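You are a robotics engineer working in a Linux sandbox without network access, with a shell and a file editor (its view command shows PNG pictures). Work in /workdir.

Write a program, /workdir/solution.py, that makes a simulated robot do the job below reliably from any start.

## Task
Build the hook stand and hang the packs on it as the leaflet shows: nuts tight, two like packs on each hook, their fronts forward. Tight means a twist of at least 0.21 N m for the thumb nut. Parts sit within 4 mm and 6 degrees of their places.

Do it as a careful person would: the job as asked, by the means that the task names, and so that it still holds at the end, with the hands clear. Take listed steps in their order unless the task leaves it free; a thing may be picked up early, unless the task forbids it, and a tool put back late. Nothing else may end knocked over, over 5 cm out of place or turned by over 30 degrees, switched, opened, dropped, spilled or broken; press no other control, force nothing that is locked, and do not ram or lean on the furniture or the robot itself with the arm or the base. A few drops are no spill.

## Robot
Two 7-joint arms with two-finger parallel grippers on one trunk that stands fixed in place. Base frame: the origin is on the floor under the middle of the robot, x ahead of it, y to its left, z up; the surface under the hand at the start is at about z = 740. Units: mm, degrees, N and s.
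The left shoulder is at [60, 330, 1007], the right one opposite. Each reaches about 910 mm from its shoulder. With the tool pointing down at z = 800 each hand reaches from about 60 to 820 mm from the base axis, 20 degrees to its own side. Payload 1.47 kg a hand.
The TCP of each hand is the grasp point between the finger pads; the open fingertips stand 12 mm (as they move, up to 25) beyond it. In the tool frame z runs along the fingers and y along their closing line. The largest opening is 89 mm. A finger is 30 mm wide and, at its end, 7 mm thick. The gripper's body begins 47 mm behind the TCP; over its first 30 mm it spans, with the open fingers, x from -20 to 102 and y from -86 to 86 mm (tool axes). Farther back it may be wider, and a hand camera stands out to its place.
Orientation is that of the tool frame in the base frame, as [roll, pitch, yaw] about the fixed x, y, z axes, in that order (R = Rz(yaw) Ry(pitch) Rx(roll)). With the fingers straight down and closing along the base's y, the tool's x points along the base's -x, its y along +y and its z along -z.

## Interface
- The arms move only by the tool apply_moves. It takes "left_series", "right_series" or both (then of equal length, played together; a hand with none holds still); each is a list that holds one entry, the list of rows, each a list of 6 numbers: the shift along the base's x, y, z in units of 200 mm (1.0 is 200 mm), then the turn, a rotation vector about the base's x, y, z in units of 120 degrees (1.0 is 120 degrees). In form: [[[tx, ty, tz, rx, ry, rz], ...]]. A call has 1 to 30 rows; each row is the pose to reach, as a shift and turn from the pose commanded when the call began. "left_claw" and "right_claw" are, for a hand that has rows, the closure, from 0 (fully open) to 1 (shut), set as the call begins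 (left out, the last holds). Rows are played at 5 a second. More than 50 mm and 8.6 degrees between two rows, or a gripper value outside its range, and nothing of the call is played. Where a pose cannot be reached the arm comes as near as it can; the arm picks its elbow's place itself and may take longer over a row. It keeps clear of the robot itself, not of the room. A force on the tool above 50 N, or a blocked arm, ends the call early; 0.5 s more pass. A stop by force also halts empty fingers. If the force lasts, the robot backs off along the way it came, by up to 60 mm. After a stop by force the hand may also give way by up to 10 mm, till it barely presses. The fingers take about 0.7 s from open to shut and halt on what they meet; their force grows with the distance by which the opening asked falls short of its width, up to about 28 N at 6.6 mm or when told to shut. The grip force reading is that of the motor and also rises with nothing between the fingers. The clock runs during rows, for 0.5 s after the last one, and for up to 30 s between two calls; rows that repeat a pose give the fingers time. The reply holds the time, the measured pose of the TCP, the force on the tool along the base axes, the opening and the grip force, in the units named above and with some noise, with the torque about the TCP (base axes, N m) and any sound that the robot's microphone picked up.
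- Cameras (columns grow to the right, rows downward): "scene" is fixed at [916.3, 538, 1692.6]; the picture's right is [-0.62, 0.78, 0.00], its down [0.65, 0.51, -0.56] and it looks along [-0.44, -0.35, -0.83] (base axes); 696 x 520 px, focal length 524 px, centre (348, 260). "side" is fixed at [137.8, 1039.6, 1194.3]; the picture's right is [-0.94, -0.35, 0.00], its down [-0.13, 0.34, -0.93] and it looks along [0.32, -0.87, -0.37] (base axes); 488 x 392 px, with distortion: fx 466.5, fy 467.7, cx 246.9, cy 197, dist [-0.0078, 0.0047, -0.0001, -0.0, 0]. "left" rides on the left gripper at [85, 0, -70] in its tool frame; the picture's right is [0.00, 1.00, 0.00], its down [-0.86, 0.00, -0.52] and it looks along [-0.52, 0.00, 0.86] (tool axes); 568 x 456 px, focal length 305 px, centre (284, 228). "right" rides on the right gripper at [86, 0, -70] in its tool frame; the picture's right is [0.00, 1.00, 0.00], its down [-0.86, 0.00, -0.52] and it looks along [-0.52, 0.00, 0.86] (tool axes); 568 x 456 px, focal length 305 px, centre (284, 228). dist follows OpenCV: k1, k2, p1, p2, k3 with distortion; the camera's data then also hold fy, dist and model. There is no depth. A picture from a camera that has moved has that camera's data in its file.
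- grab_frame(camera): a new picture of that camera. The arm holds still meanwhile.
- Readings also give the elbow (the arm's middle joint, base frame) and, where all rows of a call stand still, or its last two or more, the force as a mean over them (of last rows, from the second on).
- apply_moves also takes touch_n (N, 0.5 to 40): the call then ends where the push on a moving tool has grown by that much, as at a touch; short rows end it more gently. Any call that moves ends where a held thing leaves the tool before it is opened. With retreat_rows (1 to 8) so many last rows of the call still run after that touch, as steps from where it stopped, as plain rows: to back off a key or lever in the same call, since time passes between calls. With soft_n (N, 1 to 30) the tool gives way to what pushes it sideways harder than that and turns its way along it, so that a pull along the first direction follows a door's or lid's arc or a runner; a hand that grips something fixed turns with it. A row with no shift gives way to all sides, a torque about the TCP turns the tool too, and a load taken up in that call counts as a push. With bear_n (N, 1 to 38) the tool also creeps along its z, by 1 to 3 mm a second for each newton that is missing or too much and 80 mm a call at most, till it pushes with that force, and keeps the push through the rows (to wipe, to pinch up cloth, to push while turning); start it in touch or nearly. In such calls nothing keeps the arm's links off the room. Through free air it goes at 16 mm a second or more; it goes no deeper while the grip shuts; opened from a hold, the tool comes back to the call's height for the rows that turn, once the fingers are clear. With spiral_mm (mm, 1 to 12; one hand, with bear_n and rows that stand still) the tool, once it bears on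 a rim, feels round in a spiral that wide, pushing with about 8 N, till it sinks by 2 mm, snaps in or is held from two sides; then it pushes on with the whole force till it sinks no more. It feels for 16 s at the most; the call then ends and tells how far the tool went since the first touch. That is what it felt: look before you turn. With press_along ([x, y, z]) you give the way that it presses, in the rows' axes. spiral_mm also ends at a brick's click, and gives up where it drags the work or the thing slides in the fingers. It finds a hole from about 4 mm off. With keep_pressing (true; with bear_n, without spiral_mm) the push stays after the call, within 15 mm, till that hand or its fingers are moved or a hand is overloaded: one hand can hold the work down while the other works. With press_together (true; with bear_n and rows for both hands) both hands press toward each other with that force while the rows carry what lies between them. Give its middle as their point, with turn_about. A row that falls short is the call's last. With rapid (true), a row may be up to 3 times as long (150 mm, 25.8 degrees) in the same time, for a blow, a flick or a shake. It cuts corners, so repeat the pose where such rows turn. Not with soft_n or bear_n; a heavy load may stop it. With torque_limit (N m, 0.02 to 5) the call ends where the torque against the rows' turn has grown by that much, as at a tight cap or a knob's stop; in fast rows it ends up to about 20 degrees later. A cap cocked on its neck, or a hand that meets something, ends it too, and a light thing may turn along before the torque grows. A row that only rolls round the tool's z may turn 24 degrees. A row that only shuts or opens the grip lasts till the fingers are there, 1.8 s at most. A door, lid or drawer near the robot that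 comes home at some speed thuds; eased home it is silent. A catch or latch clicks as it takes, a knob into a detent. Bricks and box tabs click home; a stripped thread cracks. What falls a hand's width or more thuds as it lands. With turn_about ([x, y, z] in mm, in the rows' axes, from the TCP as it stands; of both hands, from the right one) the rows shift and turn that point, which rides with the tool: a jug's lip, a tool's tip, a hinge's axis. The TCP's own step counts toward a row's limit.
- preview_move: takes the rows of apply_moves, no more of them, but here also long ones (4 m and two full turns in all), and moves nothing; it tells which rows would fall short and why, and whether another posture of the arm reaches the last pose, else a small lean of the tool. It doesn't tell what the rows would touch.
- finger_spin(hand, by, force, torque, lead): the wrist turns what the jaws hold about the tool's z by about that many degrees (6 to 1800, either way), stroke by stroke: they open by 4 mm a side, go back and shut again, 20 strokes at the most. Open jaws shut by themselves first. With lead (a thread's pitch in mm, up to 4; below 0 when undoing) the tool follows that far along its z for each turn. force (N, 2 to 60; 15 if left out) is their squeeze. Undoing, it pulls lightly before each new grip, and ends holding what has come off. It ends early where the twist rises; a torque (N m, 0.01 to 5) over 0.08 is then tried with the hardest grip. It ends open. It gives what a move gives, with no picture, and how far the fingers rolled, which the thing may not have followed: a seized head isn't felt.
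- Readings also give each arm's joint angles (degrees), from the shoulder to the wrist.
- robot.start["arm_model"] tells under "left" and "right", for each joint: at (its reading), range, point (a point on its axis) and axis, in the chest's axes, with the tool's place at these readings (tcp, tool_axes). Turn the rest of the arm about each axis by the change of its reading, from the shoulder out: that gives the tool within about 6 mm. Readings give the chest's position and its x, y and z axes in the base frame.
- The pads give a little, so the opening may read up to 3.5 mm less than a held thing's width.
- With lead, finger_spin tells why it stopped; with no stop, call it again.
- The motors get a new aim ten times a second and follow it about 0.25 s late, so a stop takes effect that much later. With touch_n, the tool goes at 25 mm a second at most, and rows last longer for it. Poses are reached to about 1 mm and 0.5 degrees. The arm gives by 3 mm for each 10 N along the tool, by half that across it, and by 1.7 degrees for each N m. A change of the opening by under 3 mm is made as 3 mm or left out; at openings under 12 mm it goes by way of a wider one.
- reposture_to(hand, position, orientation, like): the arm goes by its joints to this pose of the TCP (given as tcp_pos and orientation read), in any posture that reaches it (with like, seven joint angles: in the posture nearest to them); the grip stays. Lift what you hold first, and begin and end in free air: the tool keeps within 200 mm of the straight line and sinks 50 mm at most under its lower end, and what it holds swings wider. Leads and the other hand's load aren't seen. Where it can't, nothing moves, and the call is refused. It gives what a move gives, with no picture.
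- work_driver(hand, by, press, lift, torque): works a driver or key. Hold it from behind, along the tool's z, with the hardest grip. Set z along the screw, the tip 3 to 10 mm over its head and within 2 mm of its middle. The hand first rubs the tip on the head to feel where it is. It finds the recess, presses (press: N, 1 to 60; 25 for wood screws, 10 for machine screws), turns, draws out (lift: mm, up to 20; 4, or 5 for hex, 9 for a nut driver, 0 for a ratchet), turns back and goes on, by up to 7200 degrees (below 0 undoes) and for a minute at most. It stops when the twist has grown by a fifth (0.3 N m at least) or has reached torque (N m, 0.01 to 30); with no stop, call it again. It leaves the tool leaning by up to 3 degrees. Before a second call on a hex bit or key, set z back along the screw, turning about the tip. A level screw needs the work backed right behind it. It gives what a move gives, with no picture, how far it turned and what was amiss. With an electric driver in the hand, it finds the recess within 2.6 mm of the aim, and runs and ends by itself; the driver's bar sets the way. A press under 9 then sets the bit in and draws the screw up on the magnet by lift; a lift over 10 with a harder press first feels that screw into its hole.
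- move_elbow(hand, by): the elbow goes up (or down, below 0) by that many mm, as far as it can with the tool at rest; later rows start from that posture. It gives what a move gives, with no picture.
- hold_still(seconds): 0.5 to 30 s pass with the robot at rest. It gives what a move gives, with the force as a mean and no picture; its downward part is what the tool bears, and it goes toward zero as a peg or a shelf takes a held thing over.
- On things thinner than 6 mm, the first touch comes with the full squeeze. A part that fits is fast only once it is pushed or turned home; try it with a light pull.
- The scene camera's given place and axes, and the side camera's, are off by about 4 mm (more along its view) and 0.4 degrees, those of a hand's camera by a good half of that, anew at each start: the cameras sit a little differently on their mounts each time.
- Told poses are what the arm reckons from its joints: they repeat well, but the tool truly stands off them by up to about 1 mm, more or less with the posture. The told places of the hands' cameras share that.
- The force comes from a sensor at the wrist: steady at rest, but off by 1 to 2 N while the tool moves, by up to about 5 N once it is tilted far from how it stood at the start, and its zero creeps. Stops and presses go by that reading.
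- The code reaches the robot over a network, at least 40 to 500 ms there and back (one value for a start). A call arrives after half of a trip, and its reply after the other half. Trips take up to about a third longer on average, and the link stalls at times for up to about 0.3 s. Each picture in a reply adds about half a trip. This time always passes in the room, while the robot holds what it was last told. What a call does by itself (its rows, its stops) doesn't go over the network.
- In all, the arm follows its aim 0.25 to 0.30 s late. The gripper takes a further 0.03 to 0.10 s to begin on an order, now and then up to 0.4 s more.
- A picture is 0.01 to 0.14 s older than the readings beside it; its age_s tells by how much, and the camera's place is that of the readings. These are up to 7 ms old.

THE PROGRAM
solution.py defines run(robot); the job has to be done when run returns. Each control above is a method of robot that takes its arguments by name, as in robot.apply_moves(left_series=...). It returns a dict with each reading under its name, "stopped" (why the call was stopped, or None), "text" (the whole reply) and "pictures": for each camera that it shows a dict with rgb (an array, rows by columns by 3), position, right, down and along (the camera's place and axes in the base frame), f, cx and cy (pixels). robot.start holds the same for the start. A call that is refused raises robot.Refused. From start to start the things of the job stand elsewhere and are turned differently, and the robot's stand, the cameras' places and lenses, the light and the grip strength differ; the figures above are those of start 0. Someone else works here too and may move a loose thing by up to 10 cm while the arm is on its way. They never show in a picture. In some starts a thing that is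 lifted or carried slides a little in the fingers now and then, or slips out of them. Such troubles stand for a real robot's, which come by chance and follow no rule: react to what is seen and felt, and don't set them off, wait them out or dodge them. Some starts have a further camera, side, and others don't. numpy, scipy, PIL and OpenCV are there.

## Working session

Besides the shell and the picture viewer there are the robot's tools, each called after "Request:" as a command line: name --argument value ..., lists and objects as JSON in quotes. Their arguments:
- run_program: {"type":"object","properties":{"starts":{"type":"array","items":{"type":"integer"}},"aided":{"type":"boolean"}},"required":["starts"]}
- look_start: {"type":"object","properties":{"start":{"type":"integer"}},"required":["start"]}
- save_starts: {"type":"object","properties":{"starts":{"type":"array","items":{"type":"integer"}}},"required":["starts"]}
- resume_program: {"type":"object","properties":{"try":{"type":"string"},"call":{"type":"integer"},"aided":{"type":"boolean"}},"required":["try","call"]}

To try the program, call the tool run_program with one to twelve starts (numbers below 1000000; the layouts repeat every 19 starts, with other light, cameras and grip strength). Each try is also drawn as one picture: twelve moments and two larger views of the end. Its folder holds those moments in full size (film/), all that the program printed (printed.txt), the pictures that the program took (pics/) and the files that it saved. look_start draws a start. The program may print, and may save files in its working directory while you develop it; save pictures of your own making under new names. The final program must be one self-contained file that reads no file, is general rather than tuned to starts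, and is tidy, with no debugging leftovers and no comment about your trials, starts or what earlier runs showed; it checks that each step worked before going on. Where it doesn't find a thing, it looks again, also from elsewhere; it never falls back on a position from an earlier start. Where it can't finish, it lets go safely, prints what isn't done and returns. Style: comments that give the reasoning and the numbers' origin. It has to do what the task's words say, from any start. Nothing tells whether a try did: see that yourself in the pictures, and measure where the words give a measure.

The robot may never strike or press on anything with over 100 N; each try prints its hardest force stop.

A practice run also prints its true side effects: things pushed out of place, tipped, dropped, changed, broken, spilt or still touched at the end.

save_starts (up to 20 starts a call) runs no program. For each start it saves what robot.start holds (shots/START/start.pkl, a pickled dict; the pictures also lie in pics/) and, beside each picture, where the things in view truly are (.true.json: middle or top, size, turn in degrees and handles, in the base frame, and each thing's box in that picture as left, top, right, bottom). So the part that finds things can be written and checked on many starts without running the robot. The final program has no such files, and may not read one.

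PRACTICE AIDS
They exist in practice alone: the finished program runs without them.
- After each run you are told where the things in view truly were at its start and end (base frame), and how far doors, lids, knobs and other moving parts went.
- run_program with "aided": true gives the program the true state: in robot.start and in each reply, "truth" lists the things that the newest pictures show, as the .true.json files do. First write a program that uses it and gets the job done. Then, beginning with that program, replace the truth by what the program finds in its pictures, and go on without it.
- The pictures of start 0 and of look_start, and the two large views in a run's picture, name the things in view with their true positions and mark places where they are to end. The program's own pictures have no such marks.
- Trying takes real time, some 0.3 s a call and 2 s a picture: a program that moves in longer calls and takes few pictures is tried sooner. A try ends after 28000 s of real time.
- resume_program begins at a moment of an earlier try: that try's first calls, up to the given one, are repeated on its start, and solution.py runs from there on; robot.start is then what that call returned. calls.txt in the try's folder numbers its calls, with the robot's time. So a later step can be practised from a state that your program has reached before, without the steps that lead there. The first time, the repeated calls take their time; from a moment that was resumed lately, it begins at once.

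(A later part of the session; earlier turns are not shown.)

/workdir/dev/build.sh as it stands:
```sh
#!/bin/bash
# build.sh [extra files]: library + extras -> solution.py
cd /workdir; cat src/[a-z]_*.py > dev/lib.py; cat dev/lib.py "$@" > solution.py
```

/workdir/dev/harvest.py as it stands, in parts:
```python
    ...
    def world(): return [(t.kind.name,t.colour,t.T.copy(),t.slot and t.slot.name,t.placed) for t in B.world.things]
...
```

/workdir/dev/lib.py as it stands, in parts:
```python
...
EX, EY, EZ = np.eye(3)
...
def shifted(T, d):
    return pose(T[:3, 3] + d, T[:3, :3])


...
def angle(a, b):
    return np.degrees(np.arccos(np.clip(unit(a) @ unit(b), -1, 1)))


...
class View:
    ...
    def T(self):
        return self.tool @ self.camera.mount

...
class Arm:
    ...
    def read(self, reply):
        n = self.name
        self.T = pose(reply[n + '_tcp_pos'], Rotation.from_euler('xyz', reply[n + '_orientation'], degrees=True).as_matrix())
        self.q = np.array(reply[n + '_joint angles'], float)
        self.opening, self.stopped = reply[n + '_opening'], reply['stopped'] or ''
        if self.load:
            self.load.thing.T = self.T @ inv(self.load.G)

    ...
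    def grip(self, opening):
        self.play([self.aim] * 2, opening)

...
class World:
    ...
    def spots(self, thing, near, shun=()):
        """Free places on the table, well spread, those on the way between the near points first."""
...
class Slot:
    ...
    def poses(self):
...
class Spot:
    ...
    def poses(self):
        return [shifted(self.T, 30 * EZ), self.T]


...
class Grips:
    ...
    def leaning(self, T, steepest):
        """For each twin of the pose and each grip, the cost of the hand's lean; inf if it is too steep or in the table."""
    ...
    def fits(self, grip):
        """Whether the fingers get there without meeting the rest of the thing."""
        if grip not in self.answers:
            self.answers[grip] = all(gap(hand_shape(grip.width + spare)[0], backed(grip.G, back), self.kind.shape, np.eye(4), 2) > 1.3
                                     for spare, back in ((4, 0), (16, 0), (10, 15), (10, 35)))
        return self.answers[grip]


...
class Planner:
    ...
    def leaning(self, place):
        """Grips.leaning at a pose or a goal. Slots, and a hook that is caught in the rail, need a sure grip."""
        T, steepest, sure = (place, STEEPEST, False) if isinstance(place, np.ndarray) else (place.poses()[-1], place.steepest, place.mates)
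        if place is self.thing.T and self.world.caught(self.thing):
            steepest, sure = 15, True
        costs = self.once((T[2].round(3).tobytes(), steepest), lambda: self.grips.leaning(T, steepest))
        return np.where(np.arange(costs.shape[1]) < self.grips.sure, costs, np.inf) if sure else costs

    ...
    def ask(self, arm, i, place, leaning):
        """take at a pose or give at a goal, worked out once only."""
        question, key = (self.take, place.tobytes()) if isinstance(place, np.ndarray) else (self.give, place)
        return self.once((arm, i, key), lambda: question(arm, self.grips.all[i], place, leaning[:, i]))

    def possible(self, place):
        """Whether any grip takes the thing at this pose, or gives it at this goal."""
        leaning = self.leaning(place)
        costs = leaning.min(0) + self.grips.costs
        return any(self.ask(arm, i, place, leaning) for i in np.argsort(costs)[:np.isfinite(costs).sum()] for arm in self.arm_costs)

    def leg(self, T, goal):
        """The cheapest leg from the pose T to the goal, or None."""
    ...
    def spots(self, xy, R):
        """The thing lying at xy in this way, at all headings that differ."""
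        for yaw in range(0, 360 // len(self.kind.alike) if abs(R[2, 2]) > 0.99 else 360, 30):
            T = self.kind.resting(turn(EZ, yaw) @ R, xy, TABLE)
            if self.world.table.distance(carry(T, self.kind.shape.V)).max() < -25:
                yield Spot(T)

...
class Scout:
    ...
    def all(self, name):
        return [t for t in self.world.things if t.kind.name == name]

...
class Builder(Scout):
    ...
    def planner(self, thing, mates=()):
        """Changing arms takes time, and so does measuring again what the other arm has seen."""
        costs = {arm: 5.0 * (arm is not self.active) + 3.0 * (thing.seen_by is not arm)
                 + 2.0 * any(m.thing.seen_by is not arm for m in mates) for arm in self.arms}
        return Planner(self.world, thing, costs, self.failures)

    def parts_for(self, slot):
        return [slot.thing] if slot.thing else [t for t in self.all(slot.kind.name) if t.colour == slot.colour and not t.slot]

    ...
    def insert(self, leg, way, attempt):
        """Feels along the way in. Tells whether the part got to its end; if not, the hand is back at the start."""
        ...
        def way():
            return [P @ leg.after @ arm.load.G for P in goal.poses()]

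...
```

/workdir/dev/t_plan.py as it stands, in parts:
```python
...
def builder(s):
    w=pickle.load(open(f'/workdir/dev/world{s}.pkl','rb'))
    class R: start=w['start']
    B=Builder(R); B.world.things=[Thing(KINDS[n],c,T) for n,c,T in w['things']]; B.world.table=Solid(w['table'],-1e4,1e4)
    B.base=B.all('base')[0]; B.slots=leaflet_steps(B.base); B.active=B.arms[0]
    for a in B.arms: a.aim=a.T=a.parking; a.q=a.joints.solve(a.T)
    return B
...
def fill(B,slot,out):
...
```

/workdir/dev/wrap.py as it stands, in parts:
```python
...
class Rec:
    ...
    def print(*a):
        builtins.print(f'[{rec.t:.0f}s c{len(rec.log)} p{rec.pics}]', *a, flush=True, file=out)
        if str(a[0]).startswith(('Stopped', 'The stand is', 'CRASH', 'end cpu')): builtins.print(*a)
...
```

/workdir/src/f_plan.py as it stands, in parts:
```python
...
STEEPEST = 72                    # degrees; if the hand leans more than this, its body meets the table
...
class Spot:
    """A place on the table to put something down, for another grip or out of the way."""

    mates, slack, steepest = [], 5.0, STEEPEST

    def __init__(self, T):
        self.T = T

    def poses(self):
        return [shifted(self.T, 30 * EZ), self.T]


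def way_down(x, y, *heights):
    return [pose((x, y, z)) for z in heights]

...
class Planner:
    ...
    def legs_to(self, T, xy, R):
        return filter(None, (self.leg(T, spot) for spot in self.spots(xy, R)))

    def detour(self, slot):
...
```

```bash
cd /workdir && cat src/d_find.py; cat dev/t_plan.py dev/t_rest.py dev/wrap.py
```

```text
# ---------------------------------------------------------------- finding things by their colour and outline
# Colours are logarithms of red and blue over green, less those of the table, which takes out the light and the cast.

HUES = {'pink': (37, 17), 'purple': (71, 17), 'blue': (120, 25), 'yellow': (-81, 16), 'green': (-118, 21)}
GRID = 3.0
GRID_X, GRID_Y = np.arange(150, 1100, GRID), np.arange(-800, 800, GRID)


def ramp(x, low, high):
    return np.clip((x - low) / (high - low), 0, 1)


def log_colours(view):
    return np.log(cv2.GaussianBlur(view.rgb.astype(np.float32), (0, 0), 0.9) + 3)


def table_colour(views):
    """The table's is the commonest colour in the pictures."""
    c = np.vstack([log_colours(v)[::6, ::6][~covered(v)[::6, ::6]] for v in views])
    tint = c[:, ::2] - c[:, 1:2]
    counts, r, b = np.histogram2d(*tint.T, bins=80, range=((-0.4, 0.4), (-0.6, 0.2)))
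    i, j = np.unravel_index(ndimage.gaussian_filter(counts, 1.5).argmax(), counts.shape)
    return np.median(c[norm(tint - (r[i], b[j])) < 0.04], 0)


def covered(view, bodies=None):
    """The pixels that these bodies take up (by default the fingers)."""
    if bodies is None:
        if 'fingers' not in view.maps:
            view.maps['fingers'] = covered(view, [(view.hand, view.tool)])
        return view.maps['fingers']
    uv = np.stack(np.meshgrid(*[np.arange(1.5, n, 4) for n in view.size]), -1)
    rays, hit = view.rays(uv.reshape(-1, 2)), np.zeros(uv.shape[:2], np.uint8)
    for shape, T in bodies:
        hit |= np.isfinite(shape.entry(T, view.origin, rays, 3.0)).reshape(hit.shape)
    return cv2.resize(hit, tuple(view.size), interpolation=cv2.INTER_NEAREST) > 0


def colour_map(view, colour):
    """For each pixel, from 0 to 1, how well it has the colour."""
    if colour not in view.maps:
        c = log_colours(view) - view.camera.table
        red, blue, bright = c[..., 0] - c[..., 1], c[..., 2] - c[..., 1], c.mean(-1)
        depth, hue = np.hypot(red, blue), np.degrees(np.arctan2(blue, red))
        if colour in HUES:
            m = ramp(depth, 0.24, 0.4) * ramp(HUES[colour][1] - np.abs(hue - HUES[colour][0]), -2, 2)
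        elif colour == 'wood':
            m = ramp(red, 0.06, 0.11) * ramp(blue, 0.1, 0.04) * ramp(blue / np.maximum(red, 0.01), -3.2, -2.4)
        elif colour == 'table':
            m = ramp(depth, 0.1, 0.06) * ramp(bright, -0.9, -0.7)
        elif colour == 'grey':
            m = ramp(blue, 0.05, 0.11) * ramp(depth, 0.32, 0.26) * ramp(bright, -0.55, -0.35)
        else:
            # Dark parts are darker than their surroundings and, unlike shadows, bluer.
            around = cv2.resize(bright, None, fx=0.125, fy=0.125, interpolation=cv2.INTER_AREA)
            around = cv2.morphologyEx(np.clip(around, -0.6, 0.1), cv2.MORPH_CLOSE, np.ones((15, 15)))
            darkness = cv2.resize(around, tuple(view.size)) - bright + 1.5 * np.minimum(blue, 0.25)
            m = ramp(darkness, 0.6, 0.9) * ramp(depth, 0.5, 0.38)
        if colour not in ('table', 'dark'):
            # Labels and print are holes in the colour.
            m = np.maximum(m, ndimage.binary_fill_holes(m > 0.5) & (m <= 0.5))
        view.maps[colour] = m.astype(np.float16)
    return view.maps[colour].astype(np.float32)


def silhouette(view, solids):
    """The pixels that these (solid, pose) pairs take up, with 2 mm to spare."""
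    mask = np.zeros(view.size[::-1], np.uint8)
    for solid, T in solids:
        V = carry(T, solid.V + 2 * unit(solid.V - solid.V.mean(0)))
        if carry(inv(view.T), V)[:, 2].min() > 20:
            cv2.fillConvexPoly(mask, cv2.convexHull(np.int32(view.project(V).round())), 1)
    return mask > 0


def evidence(view, colour, known):
    """+1 where a pixel has the colour and -1 where not; 0 where a known thing explains it or may be in the way."""
    e = 2 * colour_map(view, colour) - 1
    e[covered(view) | covered(view, [(t.shape, t.T) for t in known if t.shape is EASEL])] = 0
    e[silhouette(view, [(s, t.T) for t in known if t.colour == colour for s in t.kind.marked])] = 0
    # Any thing has dark places, so there the dark colour tells nothing either way.
    e[silhouette(view, [(s, t.T) for t in known if t.kind.loose for s in t.shape.solids]) & ((e < 0) | (colour == 'dark'))] = 0
    return e


def votes(views, maps, z):
    """For a grid of points at one height: the mean evidence of the pictures that see them."""
    total, seen = np.zeros((2, len(GRID_X), len(GRID_Y)), np.float32)
    for view, e in zip(views, maps):
        K = np.array([[view.f, 0, view.c[0]], [0, view.f, view.c[1]], [0, 0, 1]])
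        H = K @ inv(view.T)[:3] @ np.array([[0, GRID, GRID_X[0]], [GRID, 0, GRID_Y[0]], [0, 0, z], [0, 0, 1]])
        ahead = H[2, 0] * np.arange(len(GRID_Y)) + H[2, 1] * np.arange(len(GRID_X))[:, None] + H[2, 2] > 30
        e = cv2.warpPerspective(e, H, total.shape[::-1], flags=cv2.INTER_LINEAR | cv2.WARP_INVERSE_MAP) * ahead
        total, seen = total + e, seen + (e != 0)
    return np.where(seen >= min(2, len(views)), total / np.maximum(seen, 1), -1)


def table_outline(views):
    """The table's top, as the smallest rectangle round the large patches of its colour."""
    top = votes(views, [evidence(v, 'table', []) for v in views], TABLE) > 0
    labels, _ = ndimage.label(cv2.morphologyEx(np.uint8(top), cv2.MORPH_OPEN, np.ones((15, 15))))
    i, j = np.nonzero((labels > 0) & (np.bincount(labels.ravel())[labels] * GRID ** 2 > 150 ** 2))
    corners = cv2.boxPoints(cv2.minAreaRect(np.float32(np.c_[GRID_X[i], GRID_Y[j]])))
    return Solid(cv2.convexHull(corners)[:, 0], -1e4, 1e4)


def patches(views, maps, heights):
    """Middles of the places that have the colour from most sides, the largest first."""
    level = np.max([votes(views, maps, TABLE + z) for z in heights], 0)
    # Widening the patches bridges the bar's ribs.
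    labels, _ = ndimage.label(ndimage.binary_dilation(level > 0.25))
    found = []
    for k, window in enumerate(ndimage.find_objects(labels), 1):
        weight = np.maximum(level[window], 0) ** 2 * (labels[window] == k)
        corner = np.array([GRID_X[window[0].start], GRID_Y[window[1].start]])
        found.append((weight.sum() * GRID ** 2, corner + GRID * np.array(ndimage.center_of_mass(weight))))
    return sorted(found, key=lambda f: -f[0])


def best_views(views, point, radius, bodies, count):
    """Indices of a few pictures that show the place well and from different sides."""
    P = point + 0.6 * radius * np.array([(0, 0, 0), (1, 0, 0), (-1, 0, 0), (0, 1, 0), (0, -1, 0)]) + 5 * EZ
    worth = np.array([v.sees(P, bodies).mean() ** 2 / norm(v.origin - point) for v in views])
    ways, chosen = unit([v.origin - point for v in views]), []
    while len(chosen) < count and worth.max() > 1e-4:
        chosen.append(worth.argmax())
        worth = worth * (0.4 + 0.6 * ramp(norm(ways - ways[chosen[-1]]), 0, 0.7))
        worth[chosen] = 0
    return chosen


class Cutout:
    """The evidence round one point, at a size that suits a kind of thing."""

    def __init__(self, view, e, kind, point, reach):
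        self.view, self.kind = view, kind
        self.mm = max(1.3, kind.radius / 45)
        self.zoom = norm(point - view.origin) / view.f / self.mm
        self.centre = view.project(point)
        self.half, self.room = int(1.4 * kind.radius / self.mm), int(1.8 * reach / self.mm)
        size = 2 * (self.half + self.room) + 1
        self.e = cv2.warpAffine(e, np.c_[self.zoom * np.eye(2), size // 2 - self.zoom * self.centre], (size, size))
        self.rate = (view.project(point + np.eye(3)) - self.centre) * self.zoom

    def outline(self, T, half):
        image = np.zeros((2 * half + 1,) * 2, np.float32)
        layers = [(solid.V, 1) for solid in self.kind.marked]
        if self.kind.shape is PACK and carry(inv(T), self.view.origin)[1] > 11:
            layers.append((PACK_BACK, 0))
        for V, shade in layers:
            uv = (self.view.project(carry(T, V)) - self.centre) * self.zoom + half
            cv2.fillConvexPoly(image, cv2.convexHull(np.int32(uv * 16)), shade, cv2.LINE_8, 4)
        return image

    def gains(self, T, shifts):
        """The evidence (in square mm) inside the thing's outline, for each of these shifts from T."""
        sums = cv2.matchTemplate(self.e, self.outline(T, self.half), cv2.TM_CCORR)
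        return sample(sums, (shifts @ self.rate + self.room)[None])[0] * self.mm ** 2

    def overlap(self, T):
        """What the thing's outline and the colour next to it have in common, and what they cover together."""
        inside = self.outline(T, self.half + self.room)
        near = cv2.dilate(inside, np.ones((9, 9)))
        has, told = np.maximum(self.e, 0), np.abs(self.e)
        return np.array([(inside * has).sum(), (inside * told + (near - inside) * has).sum()])


def wire_seen(T, views, others=()):
    """The share of a hook's wire that shows as a line in the pictures."""
    P = carry(T, np.linspace(WIRE[0] + (0, -6, 0), WIRE[1], 20))
    seen = [0.0] * 6
    for view in views:
        Q = P[view.sees(P, list(others) + [(SADDLE, T)])]
        if len(Q):
            across = unit(np.cross(Q - view.origin, T[:3, 1]))
            c = sample(view.image, view.project(Q[:, None] + np.linspace(-5.5, 5.5, 12)[:, None] * across[:, None]))
            # A line stands out from both its sides; the edge of another thing does from one only.
            seen += list(ramp(np.minimum(*[norm(c[:, 3:-3] - c[:, [k]]) for k in (0, -1)]).max(1), 8, 22))
    return np.mean(seen)


def marks_seen(kind, T, colour, views, others=()):
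    """From -1 to 1, how well the spots that tell a thing's sides apart agree with the pictures."""
    total, count = 0.0, 0.1
    for (points, normal, sign), view in itertools.product(kind.spots, views):
        P = carry(T, points)
        facing = unit(view.origin - P.mean(0)) @ T[:3, :3] @ normal
        P = P[view.sees(P, others)]
        if facing > 0.15 and len(P):
            total += sign * facing * (2 * sample(colour_map(view, colour), view.project(P)[None]) - 1).sum()
            count += facing * len(P)
    return total / count


def likely(kind, T, colour, views, others):
    """From 0 to 1: do the details fit this pose, and is there room for the thing?"""
    V = carry(T, kind.shape.V)
    depth = max([TABLE - V[:, 2].min()] + [-shape.distance(carry(inv(S), V)).min() for shape, S in others if shape is not EASEL])
    detail = wire_seen(T, views, others) if kind.shape is HOOK else marks_seen(kind, T, colour, views, others) if kind.spots else 1
    return (0.6 + 0.4 * detail) * (1 - 0.5 * ramp(depth, 3, 8))


def orientations(kind, anyhow):
    step = np.clip(600 / kind.radius, 4, 15) if kind.loose else 3.0
    for R in kind.rests:
        span = 360 / len(kind.alike) if abs(R[2, 2]) > 0.9 else 360
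        yield from (turn(EZ, a) @ R for a in np.arange(0, span, step))
    if anyhow:
        yield from Rotation.random(anyhow, random_state=1).as_matrix()


def level_under(point, known):
    """The height of the table, the board or the base plate at a place."""
    for thing in known:
        if thing.shape in (BOARD, BASE):
            plate = thing.shape.solids[0]
            if plate.distance(np.r_[carry(inv(thing.T), point)[:2], plate.V[:, 2].mean()]) < 0:
                return TABLE + plate.V[:, 2].max()
    return TABLE


def settle(kind, T, views, known, reaches=FINE):
    """Fits a loose thing. It is taken to lie flat on what is under it unless the pictures clearly say otherwise."""
    others = [(t.shape, t.T) for t in known]
    if not kind.loose:
        return fit(kind.shape, T, views, ON_TABLE, others, reaches)
    T, share = fit(kind.shape, T, views, ANY_WAY, others, reaches)
    up = max((R @ S[:3, :3] for R in kind.rests for S in kind.twins), key=lambda R: R[2] @ T[2, :3])[2]
    R = from_rotvec(unit(np.cross(T[:3, :3] @ up, EZ)) * angle(T[:3, :3] @ up, EZ)) @ T[:3, :3]
    middle = carry(T, kind.middle)
    flat = kind.resting(R, middle[:2], level_under(middle, known))
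    if kind.differ(T, flat)[0] < 4 and kind.differ(T, flat)[1] < 8:
        flat, flat_share = fit(kind.shape, flat, views, ON_TABLE, others, FINE[1:])
        if flat_share > share - 0.05:
            return flat, flat_share
    return T, share


def match(kind, colour, xy, views, maps, known, anyhow=0, seeds=()):
    """The pose near xy that best explains the pictures, and how well it does (0 to 1)."""
    others = [(t.shape, t.T) for t in known]
    level = level_under(np.r_[xy, 0], known)
    point = np.r_[xy, level + min(kind.middle[2], 30)]
    chosen = best_views(views, point, kind.radius, others, 5)
    if not chosen:
        return None, 0.0
    reach = np.clip(0.7 * kind.radius, 20, 60)
    views, cutouts = [views[i] for i in chosen], [Cutout(views[i], maps[i], kind, point, reach + 15) for i in chosen]
    across = np.linspace(-reach, reach, 21)
    lifts = np.arange(TABLE - level, 29, 4.0) if kind.loose else [0.0]
    shifts = np.array(list(itertools.product(across, across, lifts)))
    ranked = []
    for R in orientations(kind, anyhow):
        T = kind.resting(R, xy, level)
        centred = point - carry(T, kind.middle)
        # A picture in which something unknown hides the thing must not outvote the others.
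        gains = sum(np.maximum(g, 0.2 * g) for g in (c.gains(shifted(T, centred), shifts - centred) for c in cutouts))
        ranked.append((gains.max(), shifted(T, shifts[gains.argmax()])))
    ranked.sort(key=lambda r: -r[0])
    tried = []
    for gain, T in ranked:
        if len(tried) >= 8 + anyhow // 40 or gain < max((0.7 if len(tried) > 1 else 0.3) * ranked[0][0], 1.0):
            break
        if all(kind.differ(T, S)[1] >= 25 for S in tried):
            tried.append(T)
    best = None, 0.0
    for T in list(seeds) + tried:
        T, share = settle(kind, T, views, known, COARSE[1:])
        turns = [T @ S for S in kind.twins[:len(kind.twins) // len(kind.alike)]]
        detail, T = max(((likely(kind, S, colour, views, others), S) for S in turns), key=lambda d: d[0])
        common, both = sum(c.overlap(T) for c in cutouts)
        # The sides of a grey post take on the colours round it, so it is mostly known by its edges.
        quality = share * max(common / max(both, 1), 0.55 * (colour == 'grey')) * detail
        if quality > best[1]:
            best = T, quality
    return best


# The heights over the table at which to sift for each kind, and the least area (square mm) that counts.
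SIFT = {'board': ([8], 10000), 'base': ([7], 1000), 'easel': ([20, 26], 100), 'bar': ([8, 16, 24], 500),
        'post': ([12, 22], 300), 'hook': ([12, 22, 42], 60), 'nut': ([12, 22, 42], 60), 'pack': ([12, 24, 45, 66], 100)}


def find(names, colour, views, known, where, anyhow=0, seeds=()):
    """Things of these kinds and this colour that are not yet known, as (quality, thing).

    They are sought at the seeds and at points that pass where(); anyhow is the number of odd leans to try.
    """
    heights, least = SIFT[names[0]]
    maps = [evidence(v, colour, known) for v in views]
    places = [(xy, []) for area, xy in patches(views, maps, heights) if area > least and where(np.r_[xy, TABLE + 10])]
    found = []
    for xy, seed in [(T[:2, 3], [T]) for T in seeds] + places[:12]:
        tries = [(KINDS[name], *match(KINDS[name], colour, xy, views, maps, known, anyhow, seed)) for name in names]
        kind, T, quality = max(tries, key=lambda t: t[2])
        if T is not None:
            found.append((quality, Thing(kind, colour, T)))
    return sorted(found, key=lambda f: -f[0])
import os; os.environ['OMP_NUM_THREADS']=os.environ['OPENBLAS_NUM_THREADS']='1'
import sys,pickle,time; sys.path.insert(0,'/workdir/dev')
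from lib import *
def builder(s):
    w=pickle.load(open(f'/workdir/dev/world{s}.pkl','rb'))
    class R: start=w['start']
    B=Builder(R); B.world.things=[Thing(KINDS[n],c,T) for n,c,T in w['things']]; B.world.table=Solid(w['table'],-1e4,1e4)
    B.base=B.all('base')[0]; B.slots=leaflet_steps(B.base); B.active=B.arms[0]
    for a in B.arms: a.aim=a.T=a.parking; a.q=a.joints.solve(a.T)
    return B
def tilts(leg):
    a,b=leg.thing.T@leg.before@leg.grip.G,leg.goal.poses()[-1]@leg.after@leg.grip.G
    return f"{angle(a[:3,2],-EZ):.0f}/{angle(b[:3,2],-EZ):.0f}"
def fill(B,slot,out):
    for k in range(5):
        t0=time.time()
        try: leg=B.choose(slot)
        except Trouble: out.append(f'FAIL:{slot.name}({time.time()-t0:.0f}s)'); return False
        dt=time.time()-t0; tl=tilts(leg)
        out.append(f"{leg.arm.name[0].upper()}{leg.thing.kind.name[0] if leg.thing.shape is not POST else 'o'}{'' if leg.goal is slot else '>spot'}{leg.cost:.0f}"+('' if tl=='0/0' else f'[{tl}]')+(f'({dt:.0f}s)' if dt>1.5 else ''))
        B.active=leg.arm; leg.thing.T=leg.goal.poses()[-1]; leg.thing.seen_by=leg.arm
        for m in leg.goal.mates: m.thing.seen_by=leg.arm
        if leg.goal is slot: slot.thing=leg.thing; leg.thing.slot=slot; leg.thing.placed=True; return True
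    out.append('LOOP:'+slot.name); return False
if __name__=='__main__':
    for s in map(int,sys.argv[1:]):
        B=builder(s); out=[]
        for slot in B.slots:
            if not fill(B,slot,out): break
        print(s,' '.join(out),flush=True)
"""each kind dropped in each rest near its start place or the stand: can the planner recover?"""
import sys; sys.path.insert(0,'/workdir/dev')
from t_plan import *
s=int(sys.argv[1]); rng=np.random.default_rng(int(sys.argv[2]))
B=builder(s); done=set()
for slot in B.slots:
    if slot.kind.name not in done or slot.name in ('right nut','hook 4','front yellow pack'):
        done.add(slot.kind.name)
        things=B.parts_for(slot); thing=things[0]; others=things[1:]
        for o in others: o.colour='x'
        T0=thing.T
        for ri,R in enumerate(thing.kind.rests):
            for near in (T0[:2,3],slot.poses()[-1][:2,3]):
                for k in range(500):
                    p=near+rng.normal(0,30+k,2); T=thing.kind.resting(turn(EZ,rng.uniform(0,360))@R,p,level_under(np.r_[p,0],B.world.things)+.02)
                    if B.world.gap(thing.shape,[T],[thing])>-.01 and B.world.table.distance(np.r_[p,720])<-30: break
                save=[(t,t.T) for t in B.world.things]; thing.T=T; out=[]
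                fill(B,slot,out); print(s,slot.name,'up',R[2].round().astype(int),p.round(),' '.join(out),flush=True)
                for t,X in save: t.T=X
                slot.thing=thing.slot=None
        for o in others: o.colour=slot.colour
    fill(B,slot,[])


# ==== development wrapper
import builtins, pickle, time, traceback
class Rec:
    def __init__(s, robot):
        s.robot, s.Refused, s.start = robot, robot.Refused, robot.start
        s.log, s.t, s.pics, s.truth = [], 0, 0, robot.start.get('truth')
    def __getattr__(s, name):
        def f(**k):
            try: r = getattr(s.robot, name)(**k)
            except s.Refused as e:
                s.log.append((name, k, 'refused ' + str(e))); print('   refused', name, str(e)[:200]); raise
            q = {a: b for a, b in r.items() if a != 'pictures'}
            q['pictures'] = {c: {a: b for a, b in p.items() if a != 'rgb'} for c, p in (r.get('pictures') or {}).items()}
            s.pics += len(q['pictures']); s.t = r.get('t', s.t); s.truth = r.get('truth', s.truth)
            s.log.append((name, k, q))
            if r.get('stopped') and name != 'grab_frame': print('   stop:', name, r['stopped'][:90])
            return r
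        return f
def save(rec):
    pickle.dump(dict(start={a: b for a, b in rec.start.items() if a != 'pictures'}, log=rec.log), open('rec.pkl', 'wb'))
_run = run
PATIENCE = 5
def run(robot):
    global print
    rec = Rec(robot)
    out = open('log.txt', 'w')
    def print(*a):
        builtins.print(f'[{rec.t:.0f}s c{len(rec.log)} p{rec.pics}]', *a, flush=True, file=out)
        if str(a[0]).startswith(('Stopped', 'The stand is', 'CRASH', 'end cpu')): builtins.print(*a)
    tr, cg, ex = Builder.transfer, Builder.check_grip, Scout.examine
    def transfer(self, leg):
        a, b = leg.thing.T @ leg.before @ leg.grip.G, leg.goal.poses()[-1] @ leg.after @ leg.grip.G
        print(f"{leg.arm.name} {leg.thing} {leg.thing.T[:3,3].round()} -> {getattr(leg.goal,'name','spot')} cost {leg.cost:.1f} tilts {angle(a[:3,2],-EZ):.0f} {angle(b[:3,2],-EZ):.0f} G {leg.grip.G[:3,3].round()} cpu {time.process_time():.0f}")
        tr(self, leg)
    def check_grip(self, arm, view):
        G = arm.load.G; cg(self, arm, view); D = inv(G) @ arm.load.G
        if max(apart(G, arm.load.G)) > 1.5: print('   in hand', D[:3, 3].round(1), rotvec(D[:3, :3]).round(1))
    def examine(self, arm, thing, then=None):
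        T = thing.T; ex(self, arm, thing, then); d = thing.kind.differ(T, thing.T)
        if d[0] > 3 or (d[1] > 5 and thing.shape is not NUT): print(f'   examine {thing}: moved {d[0]:.1f} mm {d[1]:.0f} deg, up {thing.T[2,:3].round(2)}')
    Builder.transfer, Builder.check_grip, Scout.examine = transfer, check_grip, examine
    try: _run(rec)
    except Exception: print('CRASH', traceback.format_exc())
    finally: save(rec)
    print(f'end cpu {time.process_time():.0f}')
```

```bash
cd /workdir && bash dev/build.sh dev/wrap.py && (timeout 500 python dev/t_plan.py 13 0 4 & timeout 500 python dev/t_plan.py 9 18 1; wait)
```

```text
9 Lo7 Lo3 Lb5 Rn12 Lh>spot12(3s) Lh>spot3(2s) Lh>spot7[15/15](3s) FAIL:right nut(2s)
18 Lo11[23/22](8s) Lo3 Lb5 Ln>spot5 Rn11 Rn>spot10 Rn3 Rh7 Rh6 Rh10[7/8] Lh12 Rp11 Rp7 Rp7 Rp9(2s) Rp4 Rp7 Rp8 Rp>spot3(5s) Rp4
13 Lo5 Lo14[30/30](8s) Lb9[8/8] Ln4 Lh>spot3(3s) Lh>spot3(5s) Lh>spot8[15/15](6s) Lh>spot0(5s) Lh>spot0(5s) LOOP:right nut
0 Lo5 Lo3 Lb5 Ln4 Ln6 Lh5 Lh5 Lh8[8/8] Lh>spot37[60/30] Rh>spot32[23/68] Rh5 Rp8 Rp9 Rp9 Rp8 Rp4 Rp7 Rp8 Rp8
1 Lo5 Lo9[15/15](2s) Lb5 Ln6 Ln>spot5 Rn11 Lh11(2s) Lh6(2s) Lh10(2s) Lh>spot12[15/15](4s) Lh7[15/15] Rp14[8/8] Rp9 Rp9 Rp10 Rp4 Rp7 Rp7 Rp9
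4 Lo5 Lo14[30/30](8s) Lb10[7/8] Ln4 Ln>spot9[8/8](2s) Rn11 Lh11 Lh10[7/8](3s) Lh>spot5(5s) Lh8[15/15] Lh>spot33[53/53](3s) Rh12(2s) Rp9[8/8] Rp9 Rp9 Rp8(2s) Rp4 Rp9 Rp7 Rp12[8/8]
```

```bash
cd /workdir; sed -n 1,200p dev/mock.py
```

```text
"""offline stand-in for the robot: flat-shaded pictures, no real physics. usage: mock.py layout [slip prob] [seed]"""
import os; os.environ['OMP_NUM_THREADS']=os.environ['OPENBLAS_NUM_THREADS']='1'
import sys,pickle,time; sys.path.insert(0,'/workdir/dev')
from lib import *
import lib
cv2.setNumThreads(1)
TAB=np.array([120,112,95.])
def hue(h,d,b=0): return TAB*np.exp(np.array([d*np.cos(np.radians(h)),0,d*np.sin(np.radians(h))])+b)
COL={k:hue(v[0],.65,-.25) for k,v in HUES.items()}
COL.update(wood=TAB*np.exp([.2,0,-.15])*.8,grey=TAB*np.exp([0,0,.15])*1.3,dark=np.array([25,25,27.]),white=TAB*np.exp([0,0,.12])*1.6)
def painted(t):
    n=t.kind.name; S=t.shape.solids
    if n=='base': return [(s,COL['white']*.85) for s in S]+[(Solid(BASE_LABEL,PLATE-.5,PLATE+.03),COL['green'])]+[(box(x-10.4,x+10.4,34.6,55.4,38,39.03),COL['white']*.45) for x in (-146,146)]
    if n=='easel': return [(S[0],COL['white']),(Solid(LEAFLET_LABEL,-.5,.3,LEAFLET),COL['green']),(Solid(rectangle(22,181,17,85.5),-.5,.1,LEAFLET),COL['white']*.7)]
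    if n=='bar': return [(S[0],COL['green'])]+[(s,COL['white']) for s in S[1:]]
    if n=='hook': return [(s,COL['dark']) for s in S[:3]]+[(s,COL['white']*1.2) for s in S[3:]]
    if n=='pack': return [(s,COL[t.colour]) for s in S]+[(box(-25.9,25.9,10,10.95,0,70),COL['white']),(rod((0,-1.03,PACK_HOLE),(0,1.03,PACK_HOLE),6),TAB)]
    return [(s,COL[t.colour]) for s in S]
class Refused(Exception): pass
class Mock:
    Refused=Refused
    def __init__(s,layout,slip=0,seed=0):
        w=pickle.load(open(f'/workdir/dev/world{layout}.pkl','rb')); s.start=w['start']; s.rng=np.random.default_rng(seed); s.slip=slip
        s.W=World(); s.W.things=[Thing(KINDS[n],c,T) for n,c,T in w['things']]; s.table=Solid(w['table'],700,740)
        s.paint={t:painted(t) for t in s.W.things}
        s.arms={n:Arm(s,n) for n in ('left','right')}; s.held={n:None for n in s.arms}; s.t=0; s.pics=0; s.calls=0; s.hits=0
        s.base=[t for t in s.W.things if t.shape is BASE][0]; s.slots=leaflet_steps(s.base); s.doom=None; s.moves=0
        s.uv=np.stack(np.meshgrid(np.arange(568.),np.arange(456.)),-1); s.d=np.concatenate([(s.uv-(283.5,227.5))/305,np.ones((456,568,1))],-1).astype(np.float32)
        s.noise=s.rng.normal(0,1.2,(456,568,3)).astype(np.float32)
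    def reply(s,stopped=None):
        r=dict(stopped=stopped,text='',t=s.t); s.calls+=1
        for n,a in s.arms.items():
            r[n+'_tcp_pos']=a.T[:3,3].copy(); r[n+'_orientation']=Rotation.from_matrix(a.T[:3,:3]).as_euler('xyz',degrees=True); r[n+'_joint angles']=a.q; r[n+'_opening']=a.opening
        return r
    def grab_frame(s,camera):
        a=s.arms[camera]; C=a.T@MOUNT; o=C[:3,3]; rays=s.d@C[:3,:3].T.astype(np.float32); s.pics+=1; s.t+=.3
        z=np.full((456,568),1e9,np.float32); im=np.empty((456,568,3),np.float32); im[:]=(70,50,20)
        items=[(s.table,TAB,np.eye(4))]+[(so,c,t.T) for t in s.W.things for so,c in s.paint[t]]+[(so,np.array([18,18,18.]),a.T) for so in hand_shape(a.opening)[1].solids]
        for so,c,T in items:
            q=carry(inv(C)@T,so.V)
            if q[:,2].max()<5: continue
            if q[:,2].min()<5: x0,y0,x1,y1=0,0,568,456
            else:
                uv=q[:,:2]/q[:,2:]*305+(283.5,227.5); x0,y0=np.maximum(uv.min(0).astype(int)-1,0); x1,y1=np.minimum(uv.max(0).astype(int)+2,(568,456))
                if x1<=x0 or y1<=y0: continue
            N=(so.N@T[:3,:3].T).astype(np.float32); room=(so.D-so.N@carry(inv(T),o)).astype(np.float32)
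            R=rays[y0:y1,x0:x1]; near=np.zeros(R.shape[:2],np.float32); far=near+1e9; sh=near.copy()
            for n,r in zip(N,room):
                rate=R@n+np.float32(1e-12); t=r/rate; m=(rate<0)&(t>near); near[m]=t[m]; sh[m]=.78+.22*n[2]+.14*n[0]+.07*n[1]
                np.minimum(far,np.where(rate>0,t,1e9),out=far)
            m=(near<far)&(near>0)&(near<z[y0:y1,x0:x1]); z[y0:y1,x0:x1][m]=near[m]; im[y0:y1,x0:x1][m]=sh[m][:,None]*c
        rgb=np.clip(cv2.GaussianBlur(im,(0,0),.7)+s.noise,0,255).astype(np.uint8); s.last=rgb
        return dict(pictures={camera:dict(rgb=rgb,f=305.,cx=284,cy=228,right=C[:3,0],down=C[:3,1],along=C[:3,2])})
    def seat(s,t):
        for sl in s.slots:
            if sl.kind is t.kind and all(m.thing for m in sl.mates) and sl.thing in (None,t):
                P=sl.poses()[-1]; h=PACK_HOLE if t.shape is PACK else SADDLE_ROOF if t.shape is HOOK else 0; d=(carry(t.T,(0,0,h))-carry(P,(0,0,h)))
                if norm(d[:2])<(12 if t.shape is PACK else 2.5) and tilt_of(t.T)<6 and -5<d[2]<12: return sl,P
        return None,None
    def fall(s,t,wild):
        xy=t.middle[:2]
        for k in range(300):
            R=max((R@S[:3,:3] for R in t.kind.rests for S in t.kind.twins),key=lambda R:R[2]@t.T[2,:3])
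            R=from_rotvec(unit(np.cross(t.T[:3,:3]@R[2],EZ))*angle(t.T[:3,:3]@R[2],EZ))@t.T[:3,:3]
            if wild: R=turn(EZ,s.rng.uniform(0,360) if t.shape is not BAR else yaw_of(t.T)+s.rng.normal(0,10+k))@t.kind.rests[s.rng.integers(len(t.kind.rests))]
            p=xy+(s.rng.normal(0,15+k,2) if wild else 0); T=t.kind.resting(R,p,level_under(np.r_[p,0],s.W.things)+.02)
            if not wild or (s.W.gap(t.shape,[T],[t])>-.01 and s.table.distance(np.r_[p,720])<-19): break
        if not wild and apart(T,t.T)[0]>3: print('   ## released from a height',t,np.round(apart(T,t.T),1))
        t.T=T
    def claw(s,n,w):
        a=s.arms[n]
        if s.held[n]:
            t,G,width=s.held[n]
            if w<width: return
            s.held[n]=None; s.doom=None; sl,P=s.seat(t)
            if sl:
                sl.thing=t; t.slot=sl; t.T=min((t.T@S for S in t.kind.alike),key=lambda S:apart(S,P)[1])
                if t.shape is not PACK: t.T=P
            else: s.fall(t,False)
        else:
            tip=fingertip(w)
            g=np.stack(np.meshgrid(np.arange(-15,15.1,2),np.arange(tip-43,tip,2)),-1).reshape(-1,2)
            for t in s.W.things:
                if not t.kind.loose or norm(t.middle-a.T[:3,3])>200 or w>=a.opening: continue
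                y=np.arange(-a.opening/2,a.opening/2,.4); P=np.stack(np.broadcast_arrays(g[:,None,0],y[None],g[:,None,1]),-1)
                ins=(t.shape.distance(carry(inv(t.T)@a.T,P))<0).any(0)
                if ins.any() and np.ptp(y[ins])>w:
                    t.T=shifted(t.T,-a.T[:3,1]*(y[ins].min()+y[ins].max())/2); a.opening=np.ptp(y[ins]); s.held[n]=(t,inv(t.T)@a.T,a.opening); s.asked=w
                    if t.slot: t.slot.thing=None; t.slot=None
                    s.doom=s.rng.integers(5,30) if s.rng.random()<s.slip else None
                    return
        a.opening=w
    def apply_moves(s,touch_n=None,**k):
        n='left' if 'left_series' in k else 'right'; a=s.arms[n]; rows=k[n+'_series'][0]; assert 1<=len(rows)<=30
        if n+'_claw' in k: s.claw(n,(1-k[n+'_claw'])*89)
        A=prev=a.aim; s.t+=.8; stop=None; hit=False
        for r in rows:
            T=pose(A[:3,3]+np.array(r[:3])*200,from_rotvec(np.array(r[3:])*120)@A[:3,:3]); d,w=apart(T,prev); prev=T
            if d>50 or w>8.6: raise Refused(f'row {d} {w}')
            s.t+=max(.2,d/25) if touch_n else .2
            q=a.joints.solve(T,-4,a.q)
            if q is None and abs(a.q[2])<30: print('   ## out of reach',n,T[:3,3].round(),a.q.round())
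            a.q=a.q if q is None else q; a.aim=a.T=T; t=None
            if s.held[n]:
                t,G,_=s.held[n]; t.T=T@inv(G); sl,P=s.seat(t)
                up=(P[2,3]+(6 if t.shape is NUT else 0)-t.T[2,3]) if sl else level_under(t.middle,s.W.things)-lowest(t.shape,t.T)
                if up>0:
                    a.T=shifted(T,up*EZ); t.T=a.T@inv(G)
                    if up>3.3 and touch_n: a.aim=a.T; stop='force on the tool changed'; break
                elif not touch_n and d>10 and s.W.gap(t.shape,[t.T],[t])<-1 and not hit: print('   ## load hits',t,t.T[:3,3].round()); hit=True; s.hits+=1
                if s.doom is not None:
                    s.doom-=1
                    if s.doom<0: s.held[n]=s.doom=None; s.fall(t,True); a.opening=s.asked; stop='the held thing left the tool'; print('   ## slip',t,t.middle.round(),'up',t.T[2,:3].round(1)); break
            room=s.W.hand_room(a.opening,[a.T],[t])
            if room<-.3 and not hit: print('   ## hand hits',n,round(room,1),a.T[:3,3].round()); hit=True; s.hits+=1
            if s.slip and not s.held[n] and s.moves<2 and s.rng.random()<.004:
                c=min((t for t in s.W.things if t.kind.loose and not t.slot and t.shape is not POST),key=lambda t:norm(t.middle-T[:3,3]),default=None)
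                if c and norm(c.middle-T[:3,3])>130:
                    S=turned(shifted(c.T,np.r_[s.rng.uniform(-70,70,2),0]),turn(EZ,s.rng.uniform(-40,40)),c.middle)
                    if s.W.gap(c.shape,[S],[c])>10 and s.table.distance(np.r_[S[:2,3],720])<-19: c.T=S; s.moves+=1; print('   ## moved',c)
        return s.reply(stop)
    def reposture_to(s,hand,position,orientation,like=None):
        a=s.arms[hand]; a.aim=a.T=pose(position,Rotation.from_euler('xyz',orientation,degrees=True).as_matrix()); a.q=np.array(like); s.t+=5; return s.reply()
    def finger_spin(s,hand,**k):
        a=s.arms[hand]; s.claw(hand,41); a.aim=a.T=shifted(a.T,-6*EZ); s.t+=150; return s.reply('the twist at the wrist rose to the torque asked for')
if __name__=='__main__':
    m=Mock(int(sys.argv[1]),float(sys.argv[2]) if len(sys.argv)>2 else 0,int(sys.argv[3]) if len(sys.argv)>3 else 0)
    tr=Builder.transfer
    def transfer(self,leg):
        a,b=leg.thing.T@leg.before@leg.grip.G,leg.goal.poses()[-1]@leg.after@leg.grip.G
        print(f"[{m.t:.0f}s cpu {time.process_time():.0f}] {leg.arm.name} {leg.thing} -> {getattr(leg.goal,'name','spot')} cost {leg.cost:.1f} tilts {angle(a[:3,2],-EZ):.0f} {angle(b[:3,2],-EZ):.0f}",flush=True); tr(self,leg)
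    Builder.transfer=transfer
    lib.print=lambda *a: None if (' sits ' in a[0] and float(a[0].split(' sits ')[1].split()[0])<1.5) or a[0].startswith('review') else print(*a,flush=True)
    try: run(m)
    finally: cv2.imwrite('/tmp/mock.png',m.last[...,::-1])
    print('layout',sys.argv[1:],'sim',round(m.t),'pics',m.pics,'calls',m.calls,'cpu',round(time.process_time()),'hits',m.hits,'filled',sum(sl.thing is not None and sl.thing.colour==sl.colour for sl in m.slots))
```

```bash
cd /workdir && cat > /tmp/d1.py <<'E'
import sys; sys.path.insert(0,'/workdir/dev')
from t_plan import *
B=builder(int(sys.argv[1])); out=[]
for slot in B.slots[:4]: fill(B,slot,out)
print(out)
slot=B.slots[4]; t=B.parts_for(slot)[0]; print(t.T.round(2))
p=B.planner(t,slot.mates)
print(p.possible(slot),p.possible(t.T))
L=p.leaning(t.T); print(np.isfinite(L).sum(), np.isfinite(L.min(0)).sum())
for xy in itertools.islice(B.world.spots(t,[t.middle,slot.poses()[0][:3,3]]),3):
    for sp in p.spots(xy,p.grips.stations[0]):
        M=p.leaning(sp); ok=np.isfinite(L.min(0)+M.min(0)); print(xy,ok.sum(), p.leg(t.T,sp))
for i in np.flatnonzero(ok)[:60]:
    g=p.grips.all[i]; print(i,g.G[:3,3].round(1),g.G[:3,2].round(2),L[:,i].min().round(1),M[:,i].min().round(1),p.grips.fits(g),[bool(p.ask(a,i,t.T,L)) for a in B.arms],[bool(p.ask(a,i,sp,M)) for a in B.arms])
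E
python /tmp/d1.py 13
```

```text
['Lo5', 'Lo14[30/30](8s)', 'Lb9[8/8]', 'Ln4']
[[ 0.0000e+00 -9.9000e-01  1.2000e-01  5.2783e+02]
 [ 0.0000e+00 -1.2000e-01 -9.9000e-01  2.0498e+02]
 [ 1.0000e+00  0.0000e+00 -0.0000e+00  7.5350e+02]
 [ 0.0000e+00  0.0000e+00  0.0000e+00  1.0000e+00]]
True True
832 520
[420. 100.] 0 None
[540. 160.] 0 None
[420. -20.] 0 None
```

```bash
cd /workdir && grep -n "nut" runs/013_start0/solution.py | head -30; grep -n "def make_grips\|^GRIPS\|def grips" -A45 runs/013_start0/solution.py | head -120; grep -h "nut" runs/013_start9/log.txt runs/013_start13/log.txt
```

```text
337:    Kind('nut', NUT, NUT.solids, [EZ, -EZ, EX], 12, 12),
835:        'post': ([12, 22], 300), 'hook': ([12, 22, 42], 60), 'nut': ([12, 22, 42], 60), 'pack': ([12, 24, 45, 66], 100)}
1235:    """The slots in the leaflet's order: base, posts, bar, nuts, hooks, back row, front row."""
1241:    # The thread takes the nut 6 mm over the bar; beside the stud it would stop at 11.5.
1242:    nuts = [Slot(post.name.replace('post', 'nut'), 'nut', 'dark', [post], way_down(0, 0, POST_TOP + 14, POST_SHOULDER + BAR_TOP),
1250:    return posts + [bar] + nuts + hooks + packs
1294:    Grips(KINDS['nut'], ((0, 0, 11.5), EY, 27, {7: 0, 2: 2, -1: 4})),
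1477:         **{('pack', colour): 2 for colour in COLOURS}, ('hook', 'dark'): 4, ('nut', 'dark'): 2, ('post', 'grey'): 2}
1595:            # Hooks and nuts have one colour, so each dark place is tried as both. Posts stand in holders or sockets.
1596:            names, seeds = ['hook', 'nut'] if colour == 'dark' else [name], []
1883:        """Runs the nut down its M6 stud (1 mm a turn); one call gets about two and a half of the six turns done."""
1291:GRIPS = {g.kind: g for g in (
1292-    Grips(KINDS['post'], ((0, 0, 110), EX, 16, {12: 0, -3: 4, -7: 6}), ((0, 0, 85), EX, 16, {-3: 4.5, -7: 5})),
1293-    Grips(KINDS['bar'], ((0, 0, 10), EY, 16, {6.5: 0, 2: 2})),
1294-    Grips(KINDS['nut'], ((0, 0, 11.5), EY, 27, {7: 0, 2: 2, -1: 4})),
1295-    Grips(KINDS['hook'], ((0, 0, 21), EY, 22.8, {8.5: 0, 2: 2, -4: 4}), ((0, 0, 18), EX, 19.8, {8: 3, 2: 4, -3: 6}),
1296-          *[((0, y, 7.4), axis, 2 * WIRE_R, {4.5: 8, -3.5: 10}) for y in (-36, -56) for axis in (EX, EZ)]),
1297-    Grips(KINDS['pack'], ((0, -5, 64.5), EX, 51.8, {10: 0, 5: 0.5, 3: 3}), ((0, -9, 64.5), EX, 51.8, {5: 1}),
1298-          ((0, 0, 50), EX, 51.8, {5: 3, -4: 5}), ((0, 0, 45), EY, 21.8, {10: 3, 0: 5})))}
1299-
1300-
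1301-class Leg:
1302-    """One arm takes a thing with one grip and brings it to a goal."""
1303-
1304-    def __init__(self, arm, thing, grip, goal, take, give):
1305-        self.arm, self.thing, self.grip, self.goal = arm, thing, grip, goal
1306-        take_cost, self.before, self.wide, self.hover, self.away = take
1307-        give_cost, self.after, self.release = give
1308-        self.cost = grip.cost + take_cost + give_cost
1309-
1310-
1311-class Planner:
1312-    """Ways to move one thing. Costs are roughly seconds, with more for leaning, tight or awkward grips."""
1313-
1314-    def __init__(self, world, thing, arm_costs, failures):
1315-        self.world, self.thing, self.kind, self.arm_costs, self.failures = world, thing, thing.kind, arm_costs, failures
1316-        self.grips, self.answers = GRIPS[thing.kind], {}
1317-
1318-    def postures(self, arm, grip, poses, leaning):
1319-        """(cost, twin) for each of the part's like turns in which the arm reaches the grip at all these poses."""
1320-        found = []
1321-        for S, cost in zip(self.kind.alike, leaning):
1322-            for T in poses if np.isfinite(cost) else ():
1323-                tool = T @ S @ grip.G
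1324-                q = arm.joints.solve(tool)
1325-                if q is None or self.world.arm_room(arm, q) < 0:
1326-                    break
1327-                cost += (0.12 * max(abs(q[6]) - 135, 0) + 0.004 * abs(q[6]) + 0.15 * max(60 - q[3], 0)) / len(poses)
1328-                cost += 5 * sum(a is arm and np.all(np.less(apart(F, tool), (60, 20))) for a, F in self.failures)
1329-            else:
1330-                found += [(cost, S)] if np.isfinite(cost) else []
1331-        return sorted(found, key=lambda f: f[0])
1332-
1333-    def room(self, opening, poses):
1334-        return self.world.hand_room(opening, poses, [self.thing], 6.0)
1335-
1336-    def take(self, arm, grip, T, leaning):
[293s c134 p50] left nut [492. 209. 748.] -> spot cost 16.9 tilts 27 30 G [13.  0. 34.] cpu 89
[360s c160 p58] right nut [420. -22. 741.] -> left nut cost 3.6 tilts 3 0 G [ 0.  0. 34.] cpu 96
[552s c177 p62] The left nut sits 1.1 mm and 0.7 degrees off its place.
[552s c177 p62] Setback: no grip brings a part to the place of the right nut.
[565s c182 p64] left nut [621. 341. 755.] -> spot cost 25.1 tilts 53 38 G [16.  0. 32.] cpu 100
[597s c197 p68]    examine nut: moved 3.0 mm 3 deg, up [-0.02 -0.04  1.  ]
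[597s c197 p68] left nut [601. 432. 741.] -> right nut cost 2.2 tilts 2 0 G [ 0.  0. 29.] cpu 101
[792s c218 p72] The right nut sits 1.3 mm and 0.6 degrees off its place.grep: runs/013_start13/log.txt: No such file or directory
```

```bash
cd /workdir && python - <<'E'
import re
p='src/f_plan.py'; s=open(p).read()
s=s.replace('''    """A place on the table to put something down, for another grip or out of the way."""

    mates, slack, steepest = [], 5.0, STEEPEST

    def __init__(self, T):
        self.T = T

    def poses(self):
        return [shifted(self.T, 30 * EZ), self.T]
''','''    """A place on the table to put something down, for another grip or out of the way.

    spare: how far over the table it is let go, where a leaning finger's corner would touch first.
    """

    mates, slack, steepest = [], 5.0, STEEPEST

    def __init__(self, T, spare=0.0):
        self.T, self.spare = T, spare

    def poses(self):
        return [shifted(self.T, 30 * EZ), shifted(self.T, self.spare * EZ)]
''')
s=s.replace('''        return filter(None, (self.leg(T, spot) for spot in self.spots(xy, R)))
''','''        turning = angle(T[2, :3], R[2]) > 45
        return filter(None, (self.leg(T, Spot(spot.T, spare)) for spot in self.spots(xy, R) for spare in (0, 6)[:1 + turning]))
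''')
s=s.replace('''        self.cost = grip.cost + take_cost + give_cost
''','''        self.cost = grip.cost + take_cost + give_cost + (0 if goal.mates else 0.5 * goal.spare)
''')
open(p,'w').write(s)
p='dev/t_plan.py'; s=open(p).read()
s=s.replace("leg.thing.T=leg.goal.poses()[-1];","leg.thing.T=leg.goal.poses()[-1] if leg.goal.mates else leg.goal.T;").replace("'>spot'}","'>spot'+'^'*(leg.goal.spare>0)}")
open(p,'w').write(s)
E
bash dev/build.sh dev/wrap.py && (timeout 500 python dev/t_plan.py 13 0 4 & timeout 500 python dev/t_plan.py 9 14 6; wait)
```

```text
9 Lo7 Lo3 Lb5 Rn12 Ln>spot^34[60/30] Ln1 Lh6 Lh6 Lh6 Lh9 Rp13 Rp9 Rp9 Rp>spot7[7/8](3s) Rp7 Rp4 Rp7 Rp7 Rp13[7/8]
14 Lo5 Lo3 Lb5 Ln4 Ln5 Lh6 Lh6 Lh9 Rh>spot32[60/30](2s) Rh6[8/8] Rp8 Rp9(2s) Rp9 Rp8 Rp4 Rp>spot7[15/15](4s) Rp4 Rp8 Rp7
6 Lo5 Lo6[8/8] Lb5 Ln4 Rn12 Rh7[2/0] Rh6 Lh14[8/8] Lh7[8/8] Lp8 Rp12 Rp9(2s) Rp10 Rp6 Rp7 Rp16[7/8] Rp7
13 Lo5 Lo14[30/30](8s) Lb9[8/8] Ln4 Ln>spot^30[38/53] Rn11 Lh10 Lh8 Lh14[15/15] Lh>spot27[38/53](2s) Rh12 Rp8 Lp>spot31[45/45](13s) Lp6(3s) Lp8 Rp13(3s) Rp4 Rp17[8/8](2s) Rp9 Rp12[15/15]
0 Lo5 Lo3 Lb5 Ln4 Ln6 Lh5 Lh5 Lh8[8/8] Lh>spot37[60/30](2s) Rh>spot32[23/68] Rh5 Rp8 Rp9 Rp9 Rp8 Rp4 Rp7 Rp8 Rp8
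4 Lo5 Lo14[30/30](8s) Lb10[7/8] Ln4 Ln>spot9[8/8] Rn11 Lh11 Lh10[7/8](3s) Lh>spot5(5s) Lh8[15/15](2s) Lh>spot33[53/53](3s) Rh12(2s) Rp9[8/8] Rp9 Rp9 Rp8(2s) Rp4 Rp9 Rp7 Rp12[8/8]
```

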